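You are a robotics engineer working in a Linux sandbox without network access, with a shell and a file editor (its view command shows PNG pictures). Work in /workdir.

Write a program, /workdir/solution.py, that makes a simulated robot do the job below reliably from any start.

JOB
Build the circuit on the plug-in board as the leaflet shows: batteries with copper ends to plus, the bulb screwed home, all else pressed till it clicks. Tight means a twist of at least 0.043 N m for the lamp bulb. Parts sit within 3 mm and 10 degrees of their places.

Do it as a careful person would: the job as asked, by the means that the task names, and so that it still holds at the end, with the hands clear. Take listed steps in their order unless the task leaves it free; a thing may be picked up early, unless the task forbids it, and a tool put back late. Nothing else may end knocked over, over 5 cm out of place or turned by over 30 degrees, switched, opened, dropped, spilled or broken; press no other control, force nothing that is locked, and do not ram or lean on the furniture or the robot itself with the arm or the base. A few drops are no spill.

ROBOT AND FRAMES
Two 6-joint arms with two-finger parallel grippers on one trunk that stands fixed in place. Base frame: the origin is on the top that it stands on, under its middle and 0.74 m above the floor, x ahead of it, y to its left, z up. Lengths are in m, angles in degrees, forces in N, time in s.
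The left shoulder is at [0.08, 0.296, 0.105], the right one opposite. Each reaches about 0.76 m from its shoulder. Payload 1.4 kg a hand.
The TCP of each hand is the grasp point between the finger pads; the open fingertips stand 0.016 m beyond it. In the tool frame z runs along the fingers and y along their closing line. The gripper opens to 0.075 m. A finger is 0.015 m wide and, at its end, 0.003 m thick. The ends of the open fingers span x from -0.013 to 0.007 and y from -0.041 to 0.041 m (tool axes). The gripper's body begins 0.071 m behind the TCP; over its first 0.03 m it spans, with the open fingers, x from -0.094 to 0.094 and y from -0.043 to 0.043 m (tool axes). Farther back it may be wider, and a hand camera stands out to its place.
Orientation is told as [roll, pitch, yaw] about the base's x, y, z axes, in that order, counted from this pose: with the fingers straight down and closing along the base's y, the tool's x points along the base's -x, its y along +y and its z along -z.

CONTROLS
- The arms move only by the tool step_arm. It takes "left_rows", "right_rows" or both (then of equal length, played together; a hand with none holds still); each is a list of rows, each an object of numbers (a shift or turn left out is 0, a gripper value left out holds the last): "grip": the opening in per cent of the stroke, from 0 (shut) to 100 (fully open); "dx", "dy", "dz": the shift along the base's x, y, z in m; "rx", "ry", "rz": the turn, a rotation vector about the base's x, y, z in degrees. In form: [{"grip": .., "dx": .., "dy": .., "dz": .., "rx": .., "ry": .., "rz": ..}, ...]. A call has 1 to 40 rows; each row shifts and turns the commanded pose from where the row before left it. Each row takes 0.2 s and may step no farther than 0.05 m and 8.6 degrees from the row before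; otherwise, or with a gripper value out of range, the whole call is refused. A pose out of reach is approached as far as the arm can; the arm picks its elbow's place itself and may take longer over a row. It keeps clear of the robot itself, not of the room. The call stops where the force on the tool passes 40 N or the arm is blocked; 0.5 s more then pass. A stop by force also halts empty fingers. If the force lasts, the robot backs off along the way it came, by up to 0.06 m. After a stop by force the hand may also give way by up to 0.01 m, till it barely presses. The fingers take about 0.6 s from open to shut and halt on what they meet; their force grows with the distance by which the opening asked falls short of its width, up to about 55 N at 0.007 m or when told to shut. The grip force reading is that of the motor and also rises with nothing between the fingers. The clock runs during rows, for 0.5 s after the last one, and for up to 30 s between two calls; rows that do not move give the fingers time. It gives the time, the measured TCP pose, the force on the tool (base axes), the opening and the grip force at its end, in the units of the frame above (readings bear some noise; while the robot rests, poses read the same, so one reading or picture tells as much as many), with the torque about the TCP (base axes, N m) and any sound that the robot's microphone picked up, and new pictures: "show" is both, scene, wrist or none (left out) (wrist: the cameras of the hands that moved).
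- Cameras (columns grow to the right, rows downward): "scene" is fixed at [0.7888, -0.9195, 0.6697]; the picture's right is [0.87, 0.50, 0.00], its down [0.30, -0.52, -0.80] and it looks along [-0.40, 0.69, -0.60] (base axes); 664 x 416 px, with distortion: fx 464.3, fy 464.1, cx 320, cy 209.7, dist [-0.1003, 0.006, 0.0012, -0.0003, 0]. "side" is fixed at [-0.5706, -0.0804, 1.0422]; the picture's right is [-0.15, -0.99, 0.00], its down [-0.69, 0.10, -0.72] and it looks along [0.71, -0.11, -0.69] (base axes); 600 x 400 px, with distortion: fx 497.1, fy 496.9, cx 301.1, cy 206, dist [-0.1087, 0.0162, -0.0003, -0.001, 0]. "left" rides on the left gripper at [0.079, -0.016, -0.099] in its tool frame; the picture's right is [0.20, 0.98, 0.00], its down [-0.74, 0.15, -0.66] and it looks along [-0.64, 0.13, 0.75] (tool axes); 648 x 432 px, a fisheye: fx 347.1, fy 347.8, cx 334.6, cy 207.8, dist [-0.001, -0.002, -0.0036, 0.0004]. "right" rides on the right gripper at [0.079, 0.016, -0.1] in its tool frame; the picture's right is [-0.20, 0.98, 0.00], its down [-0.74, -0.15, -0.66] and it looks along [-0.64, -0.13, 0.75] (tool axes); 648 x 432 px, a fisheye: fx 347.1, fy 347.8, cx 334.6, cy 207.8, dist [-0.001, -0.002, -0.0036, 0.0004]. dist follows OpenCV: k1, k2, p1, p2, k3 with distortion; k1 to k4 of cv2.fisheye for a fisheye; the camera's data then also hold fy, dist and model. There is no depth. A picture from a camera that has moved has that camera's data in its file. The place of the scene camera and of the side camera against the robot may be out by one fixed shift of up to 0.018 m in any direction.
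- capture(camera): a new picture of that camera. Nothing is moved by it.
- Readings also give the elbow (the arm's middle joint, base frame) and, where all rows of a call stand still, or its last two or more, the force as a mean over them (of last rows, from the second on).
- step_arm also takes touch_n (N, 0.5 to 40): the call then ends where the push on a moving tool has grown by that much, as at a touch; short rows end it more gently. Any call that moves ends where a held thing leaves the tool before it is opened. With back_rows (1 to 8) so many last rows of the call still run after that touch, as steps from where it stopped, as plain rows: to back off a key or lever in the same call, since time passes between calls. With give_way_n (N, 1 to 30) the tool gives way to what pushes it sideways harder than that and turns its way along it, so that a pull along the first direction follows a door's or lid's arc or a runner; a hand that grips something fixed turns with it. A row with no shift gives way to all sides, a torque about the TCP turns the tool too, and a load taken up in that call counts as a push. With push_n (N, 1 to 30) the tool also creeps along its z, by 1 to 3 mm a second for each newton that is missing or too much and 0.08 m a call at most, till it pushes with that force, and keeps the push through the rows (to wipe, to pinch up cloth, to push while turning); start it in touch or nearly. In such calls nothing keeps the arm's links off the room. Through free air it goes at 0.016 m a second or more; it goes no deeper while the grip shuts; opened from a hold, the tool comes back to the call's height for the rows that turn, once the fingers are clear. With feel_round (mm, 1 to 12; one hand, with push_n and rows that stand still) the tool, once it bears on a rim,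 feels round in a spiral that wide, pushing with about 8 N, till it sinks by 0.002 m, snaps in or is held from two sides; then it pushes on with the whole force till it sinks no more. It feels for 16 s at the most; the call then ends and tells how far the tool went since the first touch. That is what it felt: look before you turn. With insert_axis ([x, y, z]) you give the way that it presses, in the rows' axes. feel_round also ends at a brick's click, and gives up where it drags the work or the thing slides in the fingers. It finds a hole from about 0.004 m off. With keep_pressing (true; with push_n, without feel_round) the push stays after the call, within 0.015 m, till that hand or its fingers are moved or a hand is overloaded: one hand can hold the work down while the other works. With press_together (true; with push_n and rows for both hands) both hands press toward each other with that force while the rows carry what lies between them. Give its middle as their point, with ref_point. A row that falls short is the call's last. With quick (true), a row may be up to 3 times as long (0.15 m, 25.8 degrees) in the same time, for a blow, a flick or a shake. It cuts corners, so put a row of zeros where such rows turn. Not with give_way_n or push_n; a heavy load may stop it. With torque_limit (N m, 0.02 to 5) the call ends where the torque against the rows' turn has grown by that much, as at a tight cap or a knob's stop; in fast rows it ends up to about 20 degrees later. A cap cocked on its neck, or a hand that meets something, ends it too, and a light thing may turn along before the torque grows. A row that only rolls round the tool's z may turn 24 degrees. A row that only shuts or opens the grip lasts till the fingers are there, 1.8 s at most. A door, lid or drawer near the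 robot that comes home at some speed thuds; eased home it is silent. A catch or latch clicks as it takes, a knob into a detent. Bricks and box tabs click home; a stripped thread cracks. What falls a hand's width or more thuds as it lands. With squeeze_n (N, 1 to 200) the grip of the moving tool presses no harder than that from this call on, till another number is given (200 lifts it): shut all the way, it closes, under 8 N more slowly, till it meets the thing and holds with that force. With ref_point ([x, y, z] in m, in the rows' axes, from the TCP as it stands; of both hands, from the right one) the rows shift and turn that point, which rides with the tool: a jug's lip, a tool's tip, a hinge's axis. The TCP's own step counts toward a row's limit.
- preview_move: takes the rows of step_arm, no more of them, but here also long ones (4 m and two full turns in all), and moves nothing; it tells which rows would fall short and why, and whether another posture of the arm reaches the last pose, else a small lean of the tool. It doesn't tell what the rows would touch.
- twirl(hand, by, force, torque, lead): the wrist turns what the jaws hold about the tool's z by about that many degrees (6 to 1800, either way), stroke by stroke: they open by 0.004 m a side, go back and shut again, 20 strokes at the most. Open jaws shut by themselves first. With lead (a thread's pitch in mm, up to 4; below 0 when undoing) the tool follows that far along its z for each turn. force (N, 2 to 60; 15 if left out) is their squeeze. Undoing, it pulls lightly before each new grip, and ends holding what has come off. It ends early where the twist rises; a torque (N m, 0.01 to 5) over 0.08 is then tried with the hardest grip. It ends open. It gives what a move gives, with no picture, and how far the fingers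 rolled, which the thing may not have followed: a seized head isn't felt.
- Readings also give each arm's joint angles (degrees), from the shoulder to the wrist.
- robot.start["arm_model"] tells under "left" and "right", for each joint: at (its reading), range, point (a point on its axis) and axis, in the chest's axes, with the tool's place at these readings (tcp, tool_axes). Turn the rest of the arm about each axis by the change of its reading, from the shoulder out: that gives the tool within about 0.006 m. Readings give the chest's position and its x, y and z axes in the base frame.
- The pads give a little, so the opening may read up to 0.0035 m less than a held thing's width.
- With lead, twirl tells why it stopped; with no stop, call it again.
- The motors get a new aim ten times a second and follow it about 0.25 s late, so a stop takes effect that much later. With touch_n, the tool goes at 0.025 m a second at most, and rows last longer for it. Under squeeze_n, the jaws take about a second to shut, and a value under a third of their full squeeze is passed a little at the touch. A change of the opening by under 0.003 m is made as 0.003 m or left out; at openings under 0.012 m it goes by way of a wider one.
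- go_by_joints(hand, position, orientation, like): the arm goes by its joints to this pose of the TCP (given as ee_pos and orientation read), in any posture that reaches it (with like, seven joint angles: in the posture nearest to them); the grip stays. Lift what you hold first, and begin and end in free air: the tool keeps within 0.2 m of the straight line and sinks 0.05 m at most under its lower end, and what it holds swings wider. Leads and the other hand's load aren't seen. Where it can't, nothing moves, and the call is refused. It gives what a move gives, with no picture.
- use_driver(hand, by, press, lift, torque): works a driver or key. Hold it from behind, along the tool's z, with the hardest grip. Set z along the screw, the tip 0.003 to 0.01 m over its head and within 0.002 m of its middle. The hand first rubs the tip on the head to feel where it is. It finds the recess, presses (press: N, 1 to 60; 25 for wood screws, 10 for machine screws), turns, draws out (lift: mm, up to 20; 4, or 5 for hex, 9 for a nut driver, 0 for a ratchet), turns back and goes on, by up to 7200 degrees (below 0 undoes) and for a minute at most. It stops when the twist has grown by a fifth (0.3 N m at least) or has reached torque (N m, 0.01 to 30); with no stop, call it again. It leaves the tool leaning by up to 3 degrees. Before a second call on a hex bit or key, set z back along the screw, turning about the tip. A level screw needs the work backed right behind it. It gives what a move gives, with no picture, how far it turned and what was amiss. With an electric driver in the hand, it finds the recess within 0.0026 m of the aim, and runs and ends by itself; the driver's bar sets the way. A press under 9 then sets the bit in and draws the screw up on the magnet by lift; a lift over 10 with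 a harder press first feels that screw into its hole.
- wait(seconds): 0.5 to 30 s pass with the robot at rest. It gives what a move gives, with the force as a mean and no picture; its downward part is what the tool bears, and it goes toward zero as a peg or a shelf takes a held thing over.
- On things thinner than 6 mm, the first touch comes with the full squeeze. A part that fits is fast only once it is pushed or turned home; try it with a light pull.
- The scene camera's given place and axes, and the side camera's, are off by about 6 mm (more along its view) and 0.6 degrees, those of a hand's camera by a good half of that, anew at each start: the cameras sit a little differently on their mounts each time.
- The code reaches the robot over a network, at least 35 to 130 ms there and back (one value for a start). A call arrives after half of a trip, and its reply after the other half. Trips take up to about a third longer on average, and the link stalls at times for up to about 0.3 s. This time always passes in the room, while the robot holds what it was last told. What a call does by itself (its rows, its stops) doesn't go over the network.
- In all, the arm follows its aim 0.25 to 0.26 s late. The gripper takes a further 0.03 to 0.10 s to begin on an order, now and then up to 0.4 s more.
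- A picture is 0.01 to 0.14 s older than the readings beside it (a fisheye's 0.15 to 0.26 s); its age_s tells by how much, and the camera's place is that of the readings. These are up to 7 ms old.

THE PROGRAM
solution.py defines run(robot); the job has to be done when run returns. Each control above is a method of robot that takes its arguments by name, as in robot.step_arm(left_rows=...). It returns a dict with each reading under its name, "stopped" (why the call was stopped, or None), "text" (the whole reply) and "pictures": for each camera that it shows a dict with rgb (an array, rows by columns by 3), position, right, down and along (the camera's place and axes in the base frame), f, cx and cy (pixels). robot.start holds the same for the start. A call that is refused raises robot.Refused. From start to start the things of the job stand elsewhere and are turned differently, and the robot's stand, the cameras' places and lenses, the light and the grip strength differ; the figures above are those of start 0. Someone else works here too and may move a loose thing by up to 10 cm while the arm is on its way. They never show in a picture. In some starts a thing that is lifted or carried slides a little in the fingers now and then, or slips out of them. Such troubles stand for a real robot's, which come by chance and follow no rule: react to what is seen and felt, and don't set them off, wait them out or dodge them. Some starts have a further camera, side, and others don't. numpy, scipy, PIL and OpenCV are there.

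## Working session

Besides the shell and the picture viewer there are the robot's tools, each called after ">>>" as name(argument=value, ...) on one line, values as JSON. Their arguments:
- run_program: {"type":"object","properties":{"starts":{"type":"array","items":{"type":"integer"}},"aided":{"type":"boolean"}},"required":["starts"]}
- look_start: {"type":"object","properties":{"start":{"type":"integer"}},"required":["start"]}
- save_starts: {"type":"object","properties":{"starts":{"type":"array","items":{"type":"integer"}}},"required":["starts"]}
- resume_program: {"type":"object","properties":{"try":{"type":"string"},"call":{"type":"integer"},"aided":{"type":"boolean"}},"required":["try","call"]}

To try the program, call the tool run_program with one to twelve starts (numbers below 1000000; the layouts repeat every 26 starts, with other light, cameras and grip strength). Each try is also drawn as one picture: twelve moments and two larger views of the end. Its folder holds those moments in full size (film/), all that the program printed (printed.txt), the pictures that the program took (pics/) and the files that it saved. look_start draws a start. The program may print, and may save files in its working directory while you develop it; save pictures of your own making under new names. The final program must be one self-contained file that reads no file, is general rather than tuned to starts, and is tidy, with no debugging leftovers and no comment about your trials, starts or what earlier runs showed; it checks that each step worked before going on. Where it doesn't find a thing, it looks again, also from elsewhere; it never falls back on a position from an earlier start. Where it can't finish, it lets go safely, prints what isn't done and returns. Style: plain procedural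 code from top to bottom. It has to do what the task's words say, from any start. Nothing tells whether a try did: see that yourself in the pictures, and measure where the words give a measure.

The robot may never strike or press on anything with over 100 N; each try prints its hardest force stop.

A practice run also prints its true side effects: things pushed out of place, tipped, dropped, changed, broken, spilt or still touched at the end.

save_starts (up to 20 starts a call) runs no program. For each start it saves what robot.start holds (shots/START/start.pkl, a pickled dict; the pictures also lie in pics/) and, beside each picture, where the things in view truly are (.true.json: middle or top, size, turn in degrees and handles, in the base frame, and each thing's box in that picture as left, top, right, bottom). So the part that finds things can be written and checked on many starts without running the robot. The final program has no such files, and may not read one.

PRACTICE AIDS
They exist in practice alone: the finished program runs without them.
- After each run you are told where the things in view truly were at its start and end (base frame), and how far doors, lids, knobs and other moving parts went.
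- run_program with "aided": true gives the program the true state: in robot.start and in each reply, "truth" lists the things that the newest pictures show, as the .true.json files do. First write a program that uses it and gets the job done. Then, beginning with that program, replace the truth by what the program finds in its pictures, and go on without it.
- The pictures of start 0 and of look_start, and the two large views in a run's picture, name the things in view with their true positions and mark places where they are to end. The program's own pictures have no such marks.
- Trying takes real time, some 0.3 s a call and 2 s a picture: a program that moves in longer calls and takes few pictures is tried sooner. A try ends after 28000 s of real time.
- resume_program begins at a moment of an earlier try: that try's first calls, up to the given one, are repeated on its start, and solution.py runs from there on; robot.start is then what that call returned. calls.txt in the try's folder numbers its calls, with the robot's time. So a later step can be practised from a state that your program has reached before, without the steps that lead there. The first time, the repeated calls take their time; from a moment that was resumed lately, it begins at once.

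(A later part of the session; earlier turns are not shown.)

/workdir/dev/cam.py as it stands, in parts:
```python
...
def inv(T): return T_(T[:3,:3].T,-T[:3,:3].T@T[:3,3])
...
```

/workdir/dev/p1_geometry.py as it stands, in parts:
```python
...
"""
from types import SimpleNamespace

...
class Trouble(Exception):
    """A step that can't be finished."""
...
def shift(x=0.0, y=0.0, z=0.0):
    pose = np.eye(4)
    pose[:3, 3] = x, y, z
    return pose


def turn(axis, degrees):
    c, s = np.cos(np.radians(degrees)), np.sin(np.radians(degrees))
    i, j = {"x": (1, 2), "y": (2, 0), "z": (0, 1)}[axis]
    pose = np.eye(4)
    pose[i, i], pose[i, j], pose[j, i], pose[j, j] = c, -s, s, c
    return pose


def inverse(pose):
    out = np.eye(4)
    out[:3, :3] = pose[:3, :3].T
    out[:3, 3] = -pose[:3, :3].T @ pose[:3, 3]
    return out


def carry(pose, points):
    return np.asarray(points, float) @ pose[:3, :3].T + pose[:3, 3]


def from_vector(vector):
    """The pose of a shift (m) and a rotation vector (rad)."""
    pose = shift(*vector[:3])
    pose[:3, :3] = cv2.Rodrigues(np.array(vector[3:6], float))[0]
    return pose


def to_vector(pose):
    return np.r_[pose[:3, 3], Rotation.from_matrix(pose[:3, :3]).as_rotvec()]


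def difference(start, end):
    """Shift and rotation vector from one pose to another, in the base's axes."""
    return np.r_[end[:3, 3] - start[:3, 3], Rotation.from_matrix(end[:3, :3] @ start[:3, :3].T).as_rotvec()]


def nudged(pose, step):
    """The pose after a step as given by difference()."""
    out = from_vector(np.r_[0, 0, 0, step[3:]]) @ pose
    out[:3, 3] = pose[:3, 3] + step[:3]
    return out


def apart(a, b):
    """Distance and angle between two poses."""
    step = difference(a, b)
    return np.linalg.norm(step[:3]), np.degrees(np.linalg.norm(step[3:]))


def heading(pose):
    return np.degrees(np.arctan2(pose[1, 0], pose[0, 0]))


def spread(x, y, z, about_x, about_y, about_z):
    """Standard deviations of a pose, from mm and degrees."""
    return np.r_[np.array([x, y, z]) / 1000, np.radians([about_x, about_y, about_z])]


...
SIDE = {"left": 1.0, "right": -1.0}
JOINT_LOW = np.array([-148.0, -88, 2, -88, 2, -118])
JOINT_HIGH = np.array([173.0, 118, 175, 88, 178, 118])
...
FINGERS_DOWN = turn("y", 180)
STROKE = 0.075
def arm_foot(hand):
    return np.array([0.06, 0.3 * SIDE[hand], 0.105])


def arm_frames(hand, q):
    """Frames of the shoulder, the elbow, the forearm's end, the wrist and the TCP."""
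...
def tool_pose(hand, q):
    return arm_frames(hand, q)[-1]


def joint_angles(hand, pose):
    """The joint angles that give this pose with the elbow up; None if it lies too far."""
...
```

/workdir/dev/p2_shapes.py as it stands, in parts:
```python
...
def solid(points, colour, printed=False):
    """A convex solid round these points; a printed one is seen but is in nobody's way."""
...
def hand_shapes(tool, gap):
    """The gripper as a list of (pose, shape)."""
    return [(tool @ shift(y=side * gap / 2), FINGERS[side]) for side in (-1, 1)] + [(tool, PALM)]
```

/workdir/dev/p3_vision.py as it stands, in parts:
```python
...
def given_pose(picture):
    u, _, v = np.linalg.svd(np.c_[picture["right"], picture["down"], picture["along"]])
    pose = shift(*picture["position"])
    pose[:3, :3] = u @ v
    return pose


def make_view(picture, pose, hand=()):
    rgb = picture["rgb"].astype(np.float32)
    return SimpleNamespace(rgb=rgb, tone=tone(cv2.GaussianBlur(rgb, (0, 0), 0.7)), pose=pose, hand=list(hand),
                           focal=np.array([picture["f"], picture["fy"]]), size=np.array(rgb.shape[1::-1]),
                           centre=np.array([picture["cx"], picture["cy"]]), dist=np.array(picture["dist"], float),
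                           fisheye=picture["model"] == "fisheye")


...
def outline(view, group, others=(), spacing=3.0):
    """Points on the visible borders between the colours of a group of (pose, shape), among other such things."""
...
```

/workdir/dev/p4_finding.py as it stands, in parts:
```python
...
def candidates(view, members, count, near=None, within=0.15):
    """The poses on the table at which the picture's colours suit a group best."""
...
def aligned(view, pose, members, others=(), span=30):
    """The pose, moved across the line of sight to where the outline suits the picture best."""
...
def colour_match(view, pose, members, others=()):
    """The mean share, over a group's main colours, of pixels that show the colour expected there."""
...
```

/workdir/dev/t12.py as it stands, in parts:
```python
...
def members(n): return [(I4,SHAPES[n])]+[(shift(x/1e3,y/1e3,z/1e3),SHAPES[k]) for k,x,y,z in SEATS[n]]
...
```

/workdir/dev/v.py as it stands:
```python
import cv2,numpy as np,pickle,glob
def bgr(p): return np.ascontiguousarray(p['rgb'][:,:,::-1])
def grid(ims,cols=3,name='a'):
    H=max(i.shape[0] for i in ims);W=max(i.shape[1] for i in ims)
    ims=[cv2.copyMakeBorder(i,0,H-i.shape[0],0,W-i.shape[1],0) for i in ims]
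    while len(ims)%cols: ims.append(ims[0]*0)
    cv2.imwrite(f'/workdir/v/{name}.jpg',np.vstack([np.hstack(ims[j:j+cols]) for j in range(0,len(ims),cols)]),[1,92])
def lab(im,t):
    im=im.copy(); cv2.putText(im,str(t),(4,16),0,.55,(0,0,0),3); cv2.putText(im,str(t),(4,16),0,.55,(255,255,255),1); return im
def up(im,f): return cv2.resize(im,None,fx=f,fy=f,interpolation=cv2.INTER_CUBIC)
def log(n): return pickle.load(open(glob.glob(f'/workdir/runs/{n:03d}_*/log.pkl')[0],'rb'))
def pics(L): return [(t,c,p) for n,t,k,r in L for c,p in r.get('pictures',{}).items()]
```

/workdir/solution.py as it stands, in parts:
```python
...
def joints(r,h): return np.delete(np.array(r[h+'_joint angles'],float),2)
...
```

View /workdir/v/a.jpg

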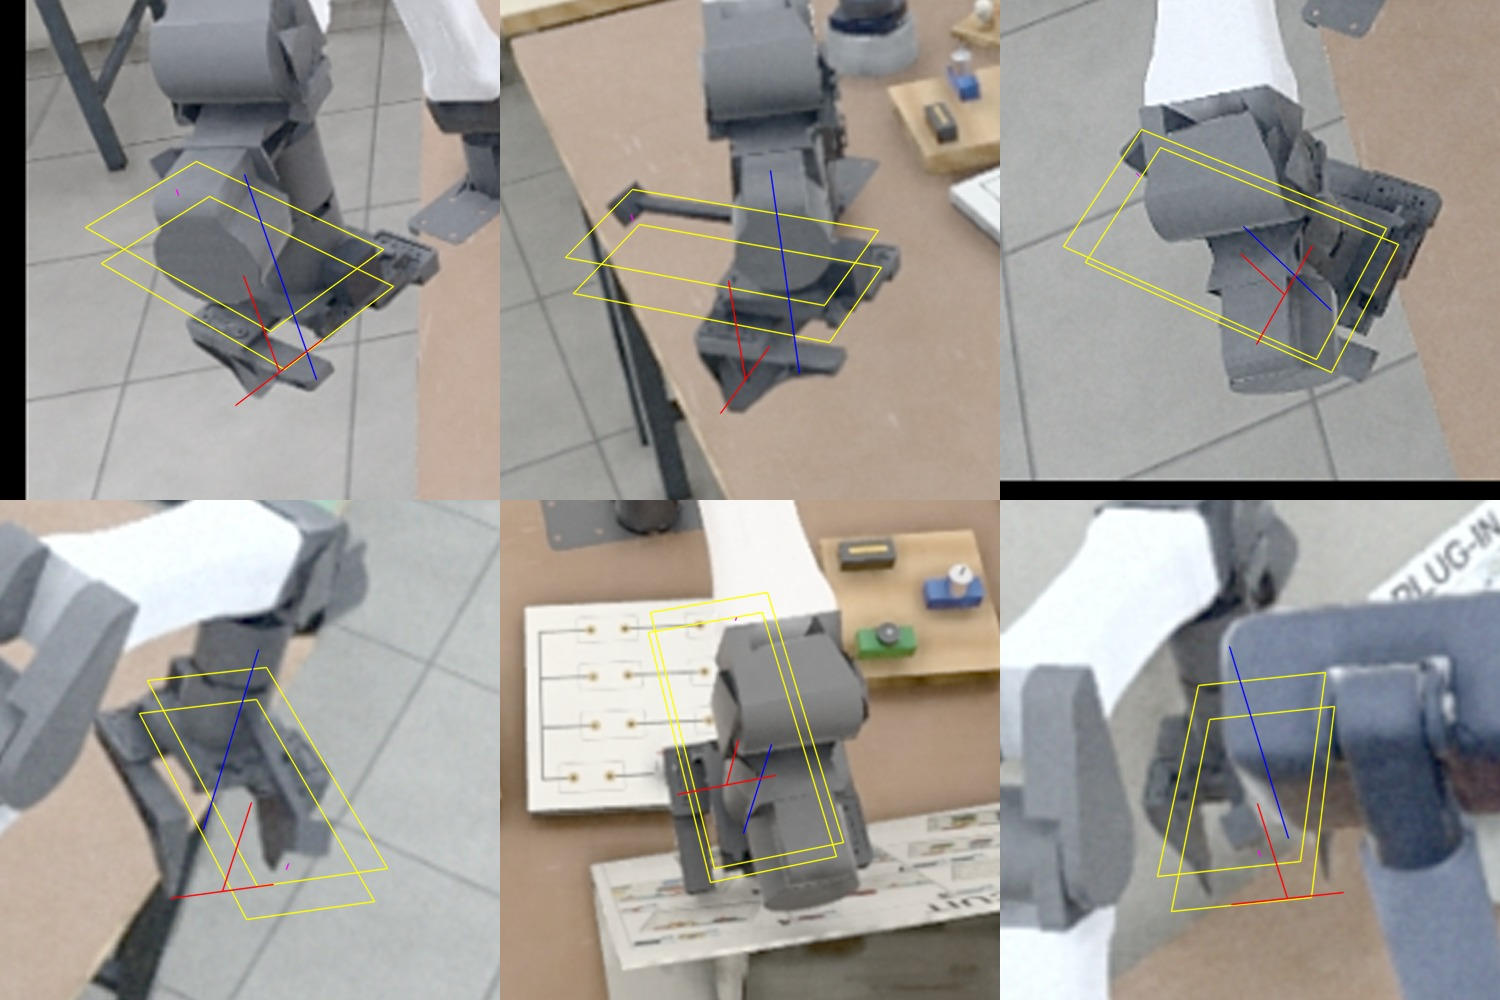

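```bash
cd /workdir/dev
cat > p5_moving.py <<'E'


# ---------------------------------------------------------------- what is known of the robot and the table

# Doubts about an arm: joint offsets (deg), lean of its foot (rad), camera mount (m, rad), sag (deg per m of lever).
ARM_DOUBT = np.r_[1, 2, 2, 2, 3, 3, 0.02, 0.02, spread(3, 3, 3, 0.4, 0.4, 0.4), 2, 2, 4, 4]
MAST = [rod(110, 0, 110, "hand"), rod(60, 0, 900, "hand")]


def new_thing(job, kind, pose, base=None):
    """A thing whose pose is counted from its base, which is another thing, an arm's tool or None for the table."""
    job.things.append(SimpleNamespace(kind=kind, pose=pose, base=base))
    return job.things[-1]


def place(thing):
    return thing.pose if thing.base is None else place(thing.base) @ thing.pose


def put(thing, pose, base):
    thing.pose, thing.base = pose if base is None else inverse(place(base)) @ pose, base


def family(job, thing):
    return [thing] + [member for child in job.things if child.base is thing for member in family(job, child)]


def group(job, thing):
    """A thing and all that it carries, as (offset, shape)."""
    return [(inverse(place(thing)) @ place(member), SHAPES[member.kind]) for member in family(job, thing)]


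def scene(job, without=()):
    return [(place(thing), SHAPES[thing.kind]) for thing in job.things if not any(thing is other for other in without)]


def held(job, arm):
    return [thing for thing in job.things if thing.base is arm]


def read_tool(reading, hand):
    pose = shift(*reading[hand + "_ee_pos"])
    pose[:3, :3] = Rotation.from_euler("xyz", reading[hand + "_orientation"], degrees=True).as_matrix()
    return pose @ FINGERS_DOWN


def foot_lean(hand, errors):
    return shift(*arm_foot(hand)) @ from_vector([0, 0, 0, errors[6], errors[7], 0]) @ shift(*-arm_foot(hand))


def joint_errors(hand, q, errors):
    """By how much the joints truly stand off their readings."""
    *joints, tool = arm_frames(hand, q)
    weight = carry(tool, (-0.03, 0, -0.1))
    axes = [joint[:3, 1] for joint in joints[:3]] + [joints[3][:3, 2] * SIDE[hand]]
    levers = [axis[1] * (weight - joint[:3, 3])[0] - axis[0] * (weight - joint[:3, 3])[1]
              for axis, joint in zip(axes, joints)]
    return errors[:6] + np.r_[0, errors[14:] * levers, 0]


def true_tool(hand, q, errors):
    return foot_lean(hand, errors) @ tool_pose(hand, q + joint_errors(hand, q, errors))


def posture(arm, pose, margin=3.0):
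    """The joint readings at which the tool truly has this pose; None if it is out of reach."""
    q = joint_angles(arm.hand, inverse(foot_lean(arm.hand, arm.errors)) @ pose)
    if q is None:
        return None
    q = q - joint_errors(arm.hand, q - arm.errors[:6], arm.errors)
    return q if (q > JOINT_LOW + margin).all() and (q < JOINT_HIGH - margin).all() and q[2] > 26 + margin else None


def take_reading(job, reading):
    for arm in job.arms.values():
        arm.read = read_tool(reading, arm.hand)
        arm.q = joint_angles(arm.hand, arm.read)
        if arm.q is None:
            arm.q = np.delete(reading[arm.hand + "_joint angles"], 2)
        arm.pose, arm.gap = true_tool(arm.hand, arm.q, arm.errors), reading[arm.hand + "_finger_gap"]
    job.reading = reading
    return reading


def new_job(robot):
    job = SimpleNamespace(robot=robot, things=[], arms={}, landmarks=0,
                          cameras={name: given_pose(picture) for name, picture in robot.start["pictures"].items()
                                   if name not in SIDE})
    for hand in SIDE:
        mount = inverse(read_tool(robot.start, hand)) @ given_pose(robot.start["pictures"][hand])
        job.arms[hand] = SimpleNamespace(hand=hand, base=None, errors=np.zeros(len(ARM_DOUBT)), mount=mount,
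                                         sightings=[], finger_sightings=[], calibrated=False)
    take_reading(job, robot.start)
    return job


# ---------------------------------------------------------------- keeping clear

def line_of(start, end, count, radius):
    return np.c_[np.linspace(start, end, count), np.full(count, radius)]


# Balls (x, y, z, radius) that cover one finger, and the rest of the hand, in the tool's frame.
FINGER_BALLS = np.vstack([line_of((5, 1, 14.5), (5, 3, -10), 8, 1.5), line_of((-3, 1, 14.5), (-19, 3, -10), 8, 1.5),
                          line_of((0, 2, 4), (-6, 4, -10), 4, 2.5), line_of((3, 5, -15), (0, 17, -51), 7, 5),
                          line_of((-19, 5, -15), (-41, 17, -51), 7, 5), line_of((-4, 15, -64), (-84, 15, -64), 6, 13)]) / 1000
HAND_BALLS = np.vstack([line_of((-44, -45, -92), (-44, 45, -92), 4, 26), line_of((-44, 0, -112), (-44, 0, -166), 3, 42),
                        line_of((0, 0, -115), (70, 0, -105), 5, 12), line_of((82, -16, -103), (82, 16, -103), 2, 15)]) / 1000


def balls(arm, q, gap, load=()):
    """Centres and radii of balls that cover the hand, its load of (offset, shape) and the forearm."""
    _, elbow, forearm, wrist, tool = (foot_lean(arm.hand, arm.errors) @ frame
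                                      for frame in arm_frames(arm.hand, q + arm.errors[:6]))
    finger = FINGER_BALLS + (0, gap / 2, 0, 0)
    hand = np.vstack([finger, finger * (1, -1, 1, 1), HAND_BALLS] +
                     [np.c_[carry(offset, part.corners[::4]), np.zeros(len(part.corners[::4]))]
                      for offset, shape in load for part in shape])
    hand[:, :3] = carry(tool, hand[:, :3])
    return hand, np.vstack([line_of(elbow[:3, 3], forearm[:3, 3], 5, 0.06), [*wrist[:3, 3], 0.055]]), elbow[:3, 3]


def obstacles(job, arm, without=()):
    """The faces of all that this arm must not touch, and the index of the first face of each solid."""
    other = job.arms["left" if arm.hand == "right" else "right"]
    solids = scene(job, [*without, *held(job, arm)]) + [(np.eye(4), MAST)]
    solids.append((other.pose, [box(200, 140, -300, 20, "hand")]))
    planes = [part.planes @ inverse(pose) for pose, shape in solids for part in shape if not part.printed]
    return np.vstack(planes), np.cumsum([0] + [len(faces) for faces in planes[:-1]])


def distances(walls, points):
    planes, firsts = walls
    return np.minimum(np.maximum.reduceat(points @ planes[:, :3].T + planes[:, 3], firsts, axis=1).min(1), points[:, 2])


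def clearance(walls, arm, q, gap, load=()):
    hand, forearm, elbow = balls(arm, q, gap, load)
    both, foot = np.vstack([hand, forearm]), arm_foot(arm.hand)
    own = np.vstack([np.linspace(foot * (1, 1, 0), foot, 4), np.linspace(foot, elbow, 8)])
    return min((distances(walls, both[:, :3]) - both[:, 3]).min(),
               (np.linalg.norm(hand[:, None, :3] - own, axis=2).min(1) - hand[:, 3]).min() - 0.035)


def route(job, arm, goal):
    """Postures by which the arm gets to the goal without coming closer to anything than it has to."""
    walls, load = obstacles(job, arm), [(thing.pose, SHAPES[thing.kind]) for thing in held(job, arm)]
    ends = [(q, clearance(walls, arm, q, arm.gap, load)) for q in (arm.q, goal)]

    def free(a, b):
        steps = np.linspace(a, b, int(abs(b - a).max() / 2.5) + 3)[1:-1]
        for q in steps[np.argsort(abs(np.linspace(-1, 1, len(steps))))]:
            wanted = min(0.025, *(room - 0.002 + 0.0006 * abs(q - end).max() for end, room in ends))
            if clearance(walls, arm, q, arm.gap, load) < wanted:
                return False
        return True

    def raised(q, lift, fold):
        return np.clip(q - np.array([0, lift + fold, -1.3 * fold, 0.3 * fold, 0, 0]), JOINT_LOW + 4, JOINT_HIGH - 4)

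    choices = [[]]
    for lift, fold in ((5, 0), (10, 0), (5, 10), (18, 0), (10, 20), (30, 0), (20, 35), (45, 10)):
        choices += [[raised((arm.q + goal) / 2, lift, fold)], [raised(arm.q, lift, fold), raised(goal, lift, fold)]]
    high = [np.r_[q[0], -25, 115, 60, 90, q[5]] for q in (arm.q, goal)]
    choices += [high, [raised(arm.q, 15, 5), *high, raised(goal, 15, 5)]]
    for vias in choices:
        path = [arm.q, *vias, goal]
        if all(free(a, b) for a, b in zip(path, path[1:])):
            return path[1:]
    return None


# ---------------------------------------------------------------- moving

def rows_between(poses):
    steps = [difference(a, b) for a, b in zip(poses, poses[1:])]
    return [dict(zip(("dx", "dy", "dz", "rx", "ry", "rz"), map(float, np.r_[step[:3], np.degrees(step[3:])])))
            for step in steps]


def play(job, arm, rows, **options):
    return take_reading(job, job.robot.step_arm(**{arm.hand + "_rows": rows}, **options))


def swing(job, arm, goal):
    """Moves straight in the joints; tells whether nothing stopped it."""
    for count in range(1, 200):
        poses = [tool_pose(arm.hand, q) for q in np.linspace(arm.q, goal, count + 1)]
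        if (np.max([apart(a, b) for a, b in zip(poses, poses[1:])], axis=0) < (0.04, 8)).all():
            break
    rows = rows_between(poses) + [{}]
    return not any(play(job, arm, rows[k:k + 40])["stopped"] for k in range(0, len(rows), 40))


def travel(job, arm, pose):
    """Takes the tool to a pose by a free way."""
    goal = posture(arm, pose, 1.0)
    path = None if goal is None else route(job, arm, goal)
    if path is None:
        raise Trouble("there is no free way")
    for q in path:
        if not swing(job, arm, q):
            raise Trouble("the arm was stopped on its way")


def slide(job, arm, pose, pace=0.015, **options):
    """Moves the tool in a straight line to a pose close by."""
    goal = posture(arm, pose, -5.0)
    if goal is None:
        raise Trouble("a place is out of reach")
    step = difference(arm.read, tool_pose(arm.hand, goal))
    count = int(min(max(np.linalg.norm(step[:3]) / pace, np.degrees(np.linalg.norm(step[3:])) / 6), 38)) + 1
    return play(job, arm, rows_between([nudged(arm.read, step * k / count) for k in range(count + 1)]) + [{}], **options)


def settle(job, arm, pose, tolerance=0.0006, tries=4):
    """Repeats a small move till the soft joints have brought the tool there."""
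    for _ in range(tries):
        distance, angle = apart(arm.pose, pose)
        if distance < tolerance and angle < 1000 * tolerance:
            return
        slide(job, arm, pose)


def open_to(job, arm, gap):
    play(job, arm, [{"grip": float(np.clip(100 * gap / STROKE, 0, 100))}])


def lookout(arm, bearing, radius=0.2):
    """A pose close to the arm's foot and over all low things, from which the hand's camera sees the table."""
    return shift(*arm_foot(arm.hand)[:2], 0.145) @ turn("z", bearing) @ shift(radius) @ turn("y", -6) @ FINGERS_DOWN


def bearing_of(arm, point):
    way = point[:2] - arm_foot(arm.hand)[:2]
    return np.degrees(np.arctan2(way[1], way[0]))
E
cat > p6_looking.py <<'E'


# ---------------------------------------------------------------- looking and calibrating

ROUGH, FAIR, CLOSE = spread(15, 15, 15, 4, 4, 6), spread(8, 8, 4, 1, 1, 4), spread(3, 3, 2, 0.5, 0.5, 2)
BACKLASH = spread(0.7, 0.7, 0.7, 0.2, 0.2, 0.2)


def camera_mount(arm, errors):
    return arm.mount @ from_vector(errors[8:14])


def look(job, arm):
    picture = job.robot.capture(camera=arm.hand)["pictures"][arm.hand]
    return make_view(picture, arm.pose @ camera_mount(arm, arm.errors), hand_shapes(arm.pose, arm.gap))


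def fixed_views(job):
    for name, pose in job.cameras.items():
        yield make_view(job.robot.capture(camera=name)["pictures"][name], pose)


def weights(information, floor):
    return np.linalg.cholesky(np.linalg.inv(4 * np.linalg.inv(information + 1e-2 * np.eye(6)) + np.diag(floor ** 2))).T


def level(pose):
    return shift(pose[0, 3], pose[1, 3]) @ turn("z", heading(pose))


def calibrate(job, arm):
    """Finds the errors of the arm with which all sightings of a landmark agree and lie flat on the table."""
    marks = {mark: level(true_tool(arm.hand, q, arm.errors) @ camera_mount(arm, arm.errors) @ seen)
             for mark, q, seen, _ in arm.sightings}
    size = len(ARM_DOUBT)

    def misses(unknowns):
        errors, moves = unknowns[:size] * ARM_DOUBT, dict(zip(marks, unknowns[size:].reshape(-1, 3)))
        mount = camera_mount(arm, errors)
        out = [unknowns[:size]] + [weight @ to_vector(mount @ seen) for seen, weight in arm.finger_sightings]
        for mark, q, seen, weight in arm.sightings:
            landmark = marks[mark] @ shift(*moves[mark][:2] / 100) @ turn("z", moves[mark][2])
            out.append(weight @ to_vector(inverse(landmark) @ true_tool(arm.hand, q, errors) @ mount @ seen))
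        return np.concatenate(out)

    start = np.r_[arm.errors / ARM_DOUBT, np.zeros(3 * len(marks))]
    arm.errors = least_squares(misses, start, loss="soft_l1", f_scale=2, max_nfev=12, ftol=1e-4).x[:size] * ARM_DOUBT
    take_reading(job, job.reading)


def learn(job, arm, view, thing, found):
    """Adds a sighting of a thing that stands on the table to the arm's calibration."""
    seen = inverse(view.pose) @ found.pose
    arm.sightings.append((thing.mark, arm.q, seen, weights(found.information, BACKLASH)))
    calibrate(job, arm)
    view.pose, view.hand = arm.pose @ camera_mount(arm, arm.errors), hand_shapes(arm.pose, arm.gap)
    thing.pose = view.pose @ seen


def merit(found):
    return found.share * found.colour * np.sqrt(found.count)


def credible(found):
    return found is not None and found.count > 45 and found.share > 0.45 and found.colour > 0.45


def refit(view, pose, members, doubt, others=(), span=0):
    """Fits a group that is expected within so many pixels of a pose, and judges its colours too."""
    start = aligned(view, pose, members, others, span) if span else pose
    reaches = (16, 10, 6, 4, 3, 2) if doubt is ROUGH else (7, 5, 3, 2, 2) if view.fisheye else (4, 3, 2)
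    found = fit(view, start, members, doubt, others, reaches)
    found.colour = colour_match(view, found.pose, members, others)
    return found


def detect(view, members, doubt, others=(), near=None, within=0.15):
    """The best pose on the table for a group in this picture; None if it isn't there."""
    poses = candidates(view, members, 4, near, within)
    poses += [poses[0] @ turn("z", 180)]
    found = max((refit(view, pose, members, doubt, others) for pose in poses), key=merit)
    return found if credible(found) else None


def stocked(kind):
    return [(np.eye(4), SHAPES[kind])] + [(shift(x / 1000, y / 1000, z / 1000), SHAPES[part])
                                          for part, x, y, z in SEATS[kind]]


def new_landmark(job, thing):
    """From here on, sightings of this thing aren't compared with the earlier ones."""
    job.landmarks += 1
    thing.mark = job.landmarks


def vantages(job, arm, point, gap, distances=(0.2, 0.25)):
    """Free poses, with their postures, from which the hand's camera looks at a point."""
    walls, out = obstacles(job, arm), []
    for distance, tilt, side in product(distances, (0, 12, 25, 40), range(-80, 81, 20)):
        tool = shift(*point) @ turn("z", bearing_of(arm, point) + side) @ turn("y", -tilt) @ FINGERS_DOWN
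        tool = tool @ shift(*-(arm.mount[:3, 3] + distance * np.array([-0.45, 0, 0.89])))
        q = posture(arm, tool, 5.0)
        if q is not None and clearance(walls, arm, q, gap) > 0.03:
            out.append(SimpleNamespace(pose=tool, q=q, cost=tilt + abs(side) / 2 + 200 * distance))
    return sorted(out, key=lambda vantage: vantage.cost)


def sweep(job, arm, first):
    """Pictures of the table all round the arm, beginning at this bearing."""
    for turned in (0, 40, -40, 80, -80):
        if abs(first + turned) < 105:
            try:
                travel(job, arm, lookout(arm, first + turned))
            except Trouble:
                continue
            yield look(job, arm)


def park(job, arm):
    outward = SIDE[arm.hand]
    travel(job, arm, lookout(arm, outward * max(35, outward * bearing_of(arm, arm.pose[:3, 3]))))


def find_board(job):
    """Finds the board with the camera of the nearer hand, and gives that arm."""
    for arm in job.arms.values():
        swing(job, arm, posture(arm, lookout(arm, bearing_of(arm, arm.pose[:3, 3]))))
    for arm in job.arms.values():
        park(job, arm)
    guess = np.array([0.35, 0.0])
    for view in fixed_views(job):
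        found = detect(view, stocked("board"), ON_TABLE)
        if found:
            guess = found.pose[:2, 3]
            break
    for arm in sorted(job.arms.values(), key=lambda arm: np.linalg.norm(guess - arm_foot(arm.hand)[:2])):
        for view in sweep(job, arm, bearing_of(arm, guess)):
            found = detect(view, stocked("board"), ROUGH)
            if found and found.count > 400:
                job.board = new_thing(job, "board", found.pose)
                new_landmark(job, job.board)
                learn(job, arm, view, job.board, found)
                return arm, view
        park(job, arm)
    raise Trouble("the board can't be found")


def find_leaflet(job, view):
    """Notes the leaflet as an obstacle; where it can't be made out, all the room behind the board is avoided."""
    behind = level(job.board.pose) @ shift(y=0.21)
    found = detect(view, stocked("leaflet"), FAIR, scene(job), behind[:3, 3], 0.22)
    if found and (inverse(behind) @ found.pose)[0, 0] > 0.6:
        new_thing(job, "leaflet", level(found.pose))
    else:
        for x in (-0.06, 0.06):
            new_thing(job, "leaflet", behind @ shift(x))


def study_board(job, arm):
    """Calibrates an arm with pictures of the board from postures as different as can be."""
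    board = job.board
    choices = [vantage for x in (-0.07, 0.07) for y in (-0.04, 0.03)
               for vantage in vantages(job, arm, carry(board.pose, (x, y, 0.02)), arm.gap, (0.22, 0.3))
               if vantage.pose[2, 3] > 0.125]
    visited = [arm.q]
    for _ in range(min(len(choices), 11)):
        novelty = [np.linalg.norm((vantage.q - np.array(visited)) * (2, 1, 1, 1, 1, 0.6), axis=1).min() for vantage in choices]
        vantage = choices.pop(np.argmax(novelty))
        visited.append(vantage.q)
        try:
            travel(job, arm, vantage.pose)
        except Trouble:
            continue
        view = look(job, arm)
        found = refit(view, board.pose, group(job, board), ROUGH, scene(job, family(job, board)), 60)
        if credible(found):
            learn(job, arm, view, board, found)
        if len(arm.sightings) >= 8:
            break
    arm.calibrated = True
E
sed -i 's/^from types import SimpleNamespace/from itertools import product\nfrom types import SimpleNamespace/' p1_geometry.py
cat > tail.py <<'E'


# ======== dev tail
import pickle as _pk, time as _tm, traceback as _tb
np.set_printoptions(precision=2, suppress=True, linewidth=170)
_U = np.array([1e3, 1e3, 1e3, 57.3, 57.3, 57.3])
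LOG = []; JOB = []
def _snap():
    if not JOB: return None
    j = JOB[0]
    return dict(things=[(t.kind, place(t), None if t.base is None else getattr(t.base, 'kind', 'tool')) for t in j.things], errors={h: a.errors.copy() for h, a in j.arms.items()}, mount={h: a.mount for h, a in j.arms.items()}, cameras=dict(j.cameras))
def note(*a):
    s = ' '.join(str(np.round(x, 2)) if isinstance(x, (float, np.floating, np.ndarray)) else str(x) for x in a)
    open('notes.txt', 'a').write('%d t%.0f %s\n' % (len(LOG), JOB[0].reading['time_s'] if JOB else 0, s))
class _Proxy:
    def __init__(s, r): s.r = r; s.start = r.start; s.Refused = r.Refused
    def __getattr__(s, n):
        def f(**kw):
            import sys
            st = []; fr = sys._getframe(1)
            while fr and len(st) < 7: st.append(fr.f_code.co_name); fr = fr.f_back
            sn = _snap(); r = getattr(s.r, n)(**kw); r2 = dict(r)
            if r.get('pictures'): r2['pictures'] = {c: dict(p, rgb=cv2.imencode('.png', p['rgb'])[1]) for c, p in r['pictures'].items()}
            LOG.append((n, '<'.join(st), kw, r2, sn))
            ex = {k: v for k, v in r.items() if not k.startswith(('left_', 'right_', 'chest', 'right joints', 'left joints')) and k not in ('text', 'pictures', 'truth', 'time_s') and v}
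            if ex: note('   !', '<'.join(st[:4]), ex)
            return r
        return f
def _wrap(name, show):
    g = globals()
    if name not in g: return
    f = g[name]
    def w(*a, **k):
        try: r = f(*a, **k)
        except Trouble as e: note(name, 'Trouble:', e); raise
        s = show(r, *a, **k)
        if s is not None: note(name, *s)
        return r
    g[name] = w
_new_job = new_job
def new_job(robot): JOB[:] = [_new_job(robot)]; return JOB[0]
exec(open('/workdir/dev/wraps.py').read())
_run = run
def run(robot):
    t0 = _tm.time(); c0 = _tm.process_time()
    try: _run(_Proxy(robot))
    except Exception: print(_tb.format_exc()[-1500:])
    finally:
        LOG.append(('end', '', {}, {}, _snap()))
        _pk.dump(LOG, open('log.pkl', 'wb')); _pk.dump({k: v for k, v in robot.start.items() if k != 'pictures'}, open('start.pkl', 'wb'))
        if JOB: _pk.dump({h: (a.sightings, a.finger_sightings, a.errors, a.mount) for h, a in JOB[0].arms.items()}, open('cal.pkl', 'wb'))
        print('calls', len(LOG), 'pics', sum(l[0] == 'capture' for l in LOG), 'real %.0f cpu %.0f' % (_tm.time() - t0, _tm.process_time() - c0))
E
cat > wraps.py <<'E'
def _f(r): return ('None',) if r is None else (r.pose[:3,3]*1e3, heading(r.pose), 'share', r.share, r.count, 'col', r.colour)
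_wrap('detect', lambda r, view, members, *a, **k: ([n for n in SHAPES if SHAPES[n] is members[0][1]][0], 'wrist' if view.fisheye else 'fixed', *_f(r)))
_wrap('learn', lambda r, job, arm, view, thing, found: (thing.kind, *_f(found), arm.errors[:6], arm.errors[6:8]*57.3, arm.errors[8:14]*_U, arm.errors[14:]))
E
cat > build.sh <<'E'
#!/bin/bash
# build.sh final | dev | <experiment file>
cd /workdir/dev
case $1 in
 final) cat p[0-9]_*.py > ../solution.py;;
 dev) cat p[0-9]_*.py tail.py > ../solution.py;;
 *) cat p[0-9]_*.py $1 tail.py > ../solution.py;;
esac
python -m py_compile ../solution.py && wc -l ../solution.py
E
chmod +x build.sh
cat > e4.py <<'E'

def run(robot):
    job = new_job(robot)
    arm, view = find_board(job)
    find_leaflet(job, view)
    study_board(job, arm)
    for view in sweep(job, arm, bearing_of(arm, job.board.pose[:3, 3])):
        for kind in SEATS:
            if 'holder' in kind: detect(view, stocked(kind), FAIR)
    for g in (.075,.05,.02,0):
        vs = vantages(job, arm, carry(job.board.pose, (0, 0, 0.02)), arm.gap, (.22,))
        if g>.07: travel(job, arm, vs[0].pose)
        open_to(job, arm, g); look(job, arm)
E
./build.sh e4.py
```

```text
1025 ../solution.py
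```

>>> run_program(starts=[0,13,14])

```text
start 0: the program ran to its end; ended at 72 s after 44 calls; force stops 0; side effects: none; picture: runs/008_start0/film.png
truly, at the start (base frame, m): circuit board middle [0.374, -0.196, 0.02], turned -59.0 degrees; battery middle [0.623, -0.493, 0.023], turned -63.0 degrees; battery middle [0.663, -0.473, 0.023], turned -63.0 degrees; switch block middle [0.552, -0.417, 0.035], turned -45.0 degrees; link block middle [0.142, -0.126, 0.03], turned -47.0 degrees; lamp block middle [0.495, -0.36, 0.036], turned -45.0 degrees; motor block middle [0.127, -0.044, 0.048], turned -47.0 degrees; link block middle [0.552, -0.304, 0.03], turned -45.0 degrees; link block middle [0.609, -0.36, 0.03], turned -45.0 degrees; buzzer block middle [0.208, -0.064, 0.035], turned -47.0 degrees; lamp bulb middle [0.212, 0.105, 0.03], turned -38.0 degrees; toy propeller middle [0.249, 0.145, 0.023], turned -38.0 degrees; bulb holder middle [0.234, 0.133, 0.011], turned -38.0 degrees; leaflet middle [0.618, -0.042, 0.133], turned -37.0 degrees; small block holder middle [0.151, -0.07, 0.013], turned -47.0 degrees
truly, at the end (base frame, m): circuit board middle [0.374, -0.196, 0.02], turned -59.0 degrees; battery middle [0.623, -0.493, 0.023], turned -63.0 degrees; battery middle [0.663, -0.473, 0.023], turned -63.0 degrees; switch block middle [0.552, -0.417, 0.035], turned -45.0 degrees; link block middle [0.142, -0.126, 0.03], turned -47.0 degrees; lamp block middle [0.495, -0.36, 0.036], turned -45.0 degrees; motor block middle [0.127, -0.044, 0.048], turned -47.0 degrees; link block middle [0.552, -0.304, 0.03], turned -45.0 degrees; link block middle [0.609, -0.36, 0.03], turned -45.0 degrees; buzzer block middle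 [0.208, -0.064, 0.035], turned -47.0 degrees; lamp bulb middle [0.212, 0.105, 0.03], turned -38.0 degrees; toy propeller middle [0.249, 0.145, 0.023], turned -38.0 degrees; large block holder middle [0.552, -0.36, 0.013], turned -45.0 degrees; small block holder middle [0.151, -0.07, 0.013], turned -47.0 degrees; leaflet middle [0.618, -0.042, 0.133], turned -37.0 degrees; bulb holder middle [0.234, 0.133, 0.011], turned -38.0 degrees
calls 45 pics 18 real 74 cpu 11

start 13: the program ran to its end; ended at 7 s after 4 calls; force stops 0; side effects: none; picture: runs/008_start13/film.png
truly, at the start (base frame, m): circuit board middle [0.326, 0.236, 0.02], turned -130.0 degrees; battery middle [0.08, -0.106, 0.023], turned -149.0 degrees; battery middle [0.103, -0.144, 0.023], turned -149.0 degrees; switch block middle [0.062, 0.08, 0.035], turned -127.0 degrees; link block middle [0.375, 0.473, 0.03], turned -128.0 degrees; lamp block middle [0.111, 0.143, 0.036], turned -127.0 degrees; motor block middle [0.453, 0.5, 0.048], turned -128.0 degrees; link block middle [0.174, 0.095, 0.03], turned -127.0 degrees; link block middle [0.126, 0.031, 0.03], turned -127.0 degrees; buzzer block middle [0.446, 0.418, 0.035], turned -128.0 degrees; lamp bulb middle [0.526, 0.582, 0.03], turned -114.0 degrees; toy propeller middle [0.574, 0.557, 0.023], turned -114.0 degrees; battery holder middle [0.09, -0.124, 0.011], turned -149.0 degrees; small block holder middle [0.432, 0.473, 0.013], turned -128.0 degrees; bulb holder middle [0.559, 0.568, 0.011], turned -114.0 degrees; large block holder middle [0.118, 0.087, 0.013], turned -127.0 degrees
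truly, at the end (base frame, m): circuit board middle [0.326, 0.236, 0.02], turned -130.0 degrees; battery middle [0.08, -0.106, 0.023], turned -149.0 degrees; battery middle [0.103, -0.144, 0.023], turned -149.0 degrees; switch block middle [0.062, 0.08, 0.035], turned -127.0 degrees; link block middle [0.375, 0.473, 0.03], turned -128.0 degrees; lamp block middle [0.111, 0.143, 0.036], turned -127.0 degrees; motor block middle [0.453, 0.5, 0.048], turned -128.0 degrees; link block middle [0.174, 0.095, 0.03], turned -127.0 degrees; link block middle [0.126, 0.031, 0.03], turned -127.0 degrees; buzzer block middle [0.446, 0.418, 0.035], turned -128.0 degrees; lamp bulb middle [0.526, 0.582, 0.03], turned -114.0 degrees; toy propeller middle [0.574, 0.557, 0.023], turned -114.0 degrees; battery holder middle [0.09, -0.124, 0.011], turned -149.0 degrees; small block holder middle [0.432, 0.473, 0.013], turned -128.0 degrees; large block holder middle [0.118, 0.087, 0.013], turned -127.0 degrees
Traceback (most recent call last):
  File "solution.py", line 1019, in run
    try: _run(_Proxy(robot))
         ~~~~^^^^^^^^^^^^^^^
  File "solution.py", line 964, in run
    arm, view = find_board(job)
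                ~~~~~~~~~~^^^^^
  File "solution.py", line 909, in find_board
    park(job, arm)
    ~~~~^^^^^^^^^^
  File "solution.py", line 901, in park
    travel(job, arm, lookout(arm, outward * max(35, outward * bearing_of(arm, arm.pose[:3, 3]))))
    ~~~~~~^^^^^^^^^^^^^^^^^^^^^^^^^^^^^^^^^^^^^^^^^^^^^^^^^^^^^^^^^^^^^^^^^^^^^^^^^^^^^^^^^^^^^^^
  File "solution.py", line 747, in travel
    raise Trouble("the arm was stopped on its way")
<run_path>.Trouble: the arm was stopped on its way

calls 5 pics 0 real 5 cpu 0

start 14: the program ran to its end; ended at 38 s after 23 calls; force stops 0; side effects: none; picture: runs/008_start14/film.png
truly, at the start (base frame, m): circuit board middle [0.273, -0.326, 0.02], turned -98.0 degrees; battery middle [0.19, -0.725, 0.023], turned -122.0 degrees; battery middle [0.227, -0.749, 0.023], turned -122.0 degrees; switch block middle [0.239, -0.603, 0.035], turned -83.0 degrees; link block middle [0.174, -0.122, 0.03], turned -97.0 degrees; lamp block middle [0.23, -0.524, 0.036], turned -83.0 degrees; motor block middle [0.227, -0.058, 0.048], turned -97.0 degrees; link block middle [0.309, -0.514, 0.03], turned -83.0 degrees; link block middle [0.319, -0.594, 0.03], turned -83.0 degrees; buzzer block middle [0.263, -0.133, 0.035], turned -97.0 degrees; lamp bulb middle [0.097, 0.077, 0.03], turned -81.0 degrees; toy propeller middle [0.151, 0.081, 0.023], turned -81.0 degrees; leaflet middle [0.504, -0.21, 0.133], turned -92.0 degrees; small block holder middle [0.223, -0.093, 0.013], turned -97.0 degrees; large block holder middle [0.274, -0.559, 0.013], turned -83.0 degrees; bulb holder middle [0.132, 0.083, 0.011], turned -81.0 degrees
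truly, at the end (base frame, m): circuit board middle [0.273, -0.326, 0.02], turned -98.0 degrees; battery middle [0.19, -0.725, 0.023], turned -122.0 degrees; battery middle [0.227, -0.749, 0.023], turned -122.0 degrees; switch block middle [0.239, -0.603, 0.035], turned -83.0 degrees; link block middle [0.174, -0.122, 0.03], turned -97.0 degrees; lamp block middle [0.23, -0.524, 0.036], turned -83.0 degrees; motor block middle [0.227, -0.058, 0.048], turned -97.0 degrees; link block middle [0.309, -0.514, 0.03], turned -83.0 degrees; link block middle [0.319, -0.594, 0.03], turned -83.0 degrees; buzzer block middle [0.263, -0.133, 0.035], turned -97.0 degrees; lamp bulb middle [0.097, 0.077, 0.03], turned -81.0 degrees; toy propeller middle [0.151, 0.081, 0.023], turned -81.0 degrees; large block holder middle [0.274, -0.559, 0.013], turned -83.0 degrees; battery holder middle [0.207, -0.737, 0.011], turned -122.0 degrees; bulb holder middle [0.132, 0.083, 0.011], turned -81.0 degrees; green two-by-three brick middle [0.19, 0.794, 0.012], turned -88.0 degrees
Traceback (most recent call last):
  File "solution.py", line 1019, in run
    try: _run(_Proxy(robot))
         ~~~~^^^^^^^^^^^^^^^
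  File "solution.py", line 964, in run
    arm, view = find_board(job)
                ~~~~~~~~~~^^^^^
  File "solution.py", line 925, in find_board
    raise Trouble("the board can't be found")
<run_path>.Trouble: the board can't be found

calls 24 pics 9 real 37 cpu 5
```

```bash
cd /workdir/runs && cat 008_start0/notes.txt | cut -c1-230; cat 008_start13/notes.txt; cat 008_start14/notes.txt; cat 008_start13/calls.txt | cut -c1-200
```

```text
5 t8 detect board fixed [ 371.52 -169.25    0.03] -58.46 share 0.49 285 col 0.66
7 t11 detect board wrist [ 375.27 -195.68    2.32] -65.23 share 0.62 1028 col 0.65
7 t11 learn board [ 375.27 -195.68    2.32] -65.23 share 0.62 1028 col 0.65 [-0.    0.27  0.3   0.17  3.39 -0.3 ] [-0.44 -0.08] [ 0.   -0.05  0.05 -0.   -0.04 -0.04] [0.05 0.08 0.   0.  ]
7 t11 detect leaflet wrist None
9 t15 learn board [ 386.18 -209.16   -0.73] -65.02 share 0.55 844 col 0.72 [ 0.    0.33  0.55 -0.03  3.11 -4.93] [-0.24 -0.34] [ 0.95  0.5   0.62 -0.06  0.11 -0.04] [-0.06  0.14  0.01 -0.08]
11 t20 learn board [ 376.33 -206.94    0.45] -60.46 share 0.62 905 col 0.72 [ 0.    0.48  0.7   0.03  3.1  -5.41] [-0.48 -0.73] [ 0.46 -1.34 -1.07 -0.16  0.25  0.08] [ 0.17  0.18  0.02 -0.  ]
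13 t22 learn board [ 377.   -209.55    0.46] -60.26 share 0.53 1155 col 0.65 [ 0.    0.21  1.24 -0.18  3.03 -5.34] [-0.4  -1.12] [ 0.47 -0.83 -2.75  0.06  0.27  0.1 ] [0.89 0.44 2.6  0.87]
15 t26 learn board [ 373.24 -206.77    0.11] -60.06 share 0.77 949 col 0.8 [ 0.    0.22  1.16 -0.13  3.02 -5.51] [-0.34 -1.16] [ 0.28 -0.86 -2.31  0.1   0.26  0.1 ] [1.12 0.46 2.39 0.79]
17 t31 learn board [ 373.72 -208.41   -0.16] -60.08 share 0.81 1088 col 0.77 [ 0.    0.33  0.89 -0.01  3.06 -5.31] [-0.35 -1.08] [ 0.47 -1.1  -1.55  0.08  0.23  0.07] [0.85 0.57 3.03 0.34]
19 t35 learn board [ 375.41 -206.56   -0.75] -60.51 share 0.54 974 col 0.73 [ 0.    0.31  0.85  0.03  3.06 -5.21] [-0.35 -1.08] [ 0.56 -1.29 -1.5   0.07  0.21  0.05] [1.   0.47 4.67 0.32]
21 t37 learn board [ 373.92 -208.37    0.04] -60.36 share 0.84 1017 col 0.84 [ 0.    0.25  0.96 -0.03  3.04 -5.15] [-0.36 -1.12] [ 0.7  -1.15 -1.68  0.07  0.2   0.04] [1.13 0.46 4.9  0.42]
23 t39 detect large holder wrist None
23 t39 detect small holder wrist None
23 t39 detect battery holder wrist None
23 t39 detect bulb holder wrist None
25 t42 detect large holder wrist None
25 t42 detect small holder wrist [153.51 -71.96  -2.38] -48.42 share 0.82 374 col 0.91
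25 t42 detect battery holder wrist None
25 t42 detect bulb holder wrist None
27 t47 detect large holder wrist [ 541.2 -375.3    1.3] -47.04 share 0.78 49 col 0.77
27 t47 detect small holder wrist None
27 t47 detect battery holder wrist None
27 t47 detect bulb holder wrist None
31 t54 detect large holder wrist None
31 t54 detect small holder wrist [154.1  -72.59  -2.55] -48.83 share 0.83 306 col 0.9
31 t54 detect battery holder wrist None
31 t54 detect bulb holder wrist None
35 t63 detect large holder wrist None
35 t63 detect small holder wrist None
35 t63 detect battery holder wrist None
35 t63 detect bulb holder wrist None
4 t5    ! play<<genexpr><swing<travel {'stopped': 'stopped in row 5 (right hand): the arm was blocked (forearm on something outside); the commanded pose is now the measured one', 'hardest press of base, trunk or arm so far': '36 N', 'stops so far': 1, 'stopped in row 5 (right hand)': 'the arm was blocked (forearm on something outside); the commanded pose is now the measured one'}
5 t7 detect board fixed [ 273.8  -310.28   -0.  ] -99.11 share 0.59 303 col 0.58
7 t9 detect board wrist None
9 t11 detect board wrist None
11 t15 detect board wrist None
13 t20 detect board wrist None
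15 t26 detect board wrist None
18 t31 detect board wrist None
20 t33 detect board wrist None
22 t36 detect board wrist None
1 2.7 s step_arm
2 4.3 s step_arm
3 5.3 s step_arm
4 6.7 s step_arm
```

```bash
cd /workdir/dev && cat >> dv.py <<'E'
def rlog(name):
    L=pickle.load(open(glob.glob(f'/workdir/runs/{name}*/log.pkl')[0] if '/' not in name else name,'rb')); return L
def rviews(name):
    """index -> view as the program believed it"""
    L=rlog(name); out={}; last=pickle.load(open(glob.glob(f'/workdir/runs/{name}*/start.pkl')[0],'rb'))
    for i,(n,st,kw,r,sn) in enumerate(L):
        if 'right_ee_pos' in r: last=r
        for c,p in (r.get('pictures') or {}).items():
            p=dict(p,rgb=cv2.imdecode(p['rgb'],1))
            if c in SIDE:
                q=joint_angles(c,read_tool(last,c)); T=true_tool(c,q,sn['errors'][c]); g=last[c+'_finger_gap']
                v=make_view(p,T@sn['mount'][c]@from_vector(sn['errors'][c][8:14]),hand_shapes(T,g)); v.tool=T; v.q=q; v.gap=g
            else: v=make_view(p,sn['cameras'][c])
            v.tag='%d %s'%(i+1,st.replace('look<','').replace('w<','')[:40]); v.before=sn['things']; v.after=L[i+1][4]['things']; v.cam=c; out[i+1]=v
    return out
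def show(v,things=None,scale=1.):
    im=up(np.ascontiguousarray(v.rgb[:,:,::-1]).astype('u1'),scale); things=v.after if things is None else things
    if things:
        b=outline(v,[(T,SHAPES[k]) for k,T,_ in things],spacing=3/scale)
        for u in b.pixels: cv2.circle(im,tuple(np.int32(((u+.5)*scale-.5)*16)),10,(255,0,255),-1,cv2.LINE_AA,4)
    return lab(im,v.tag)
E
python - <<'E'
from dv import *
a=rviews('008_start0'); b=rviews('008_start14')
f=cv2.imread(sorted(glob.glob('/workdir/runs/008_start13/film/*'))[-1]); 
grid([show(a[7],scale=.8),show(a[23],scale=.8),show(a[13],scale=.8),show(b[7],scale=.8),show(b[5],scale=.8),cv2.resize(f,(518,346))],3)
E
```

```text
(no output)
```

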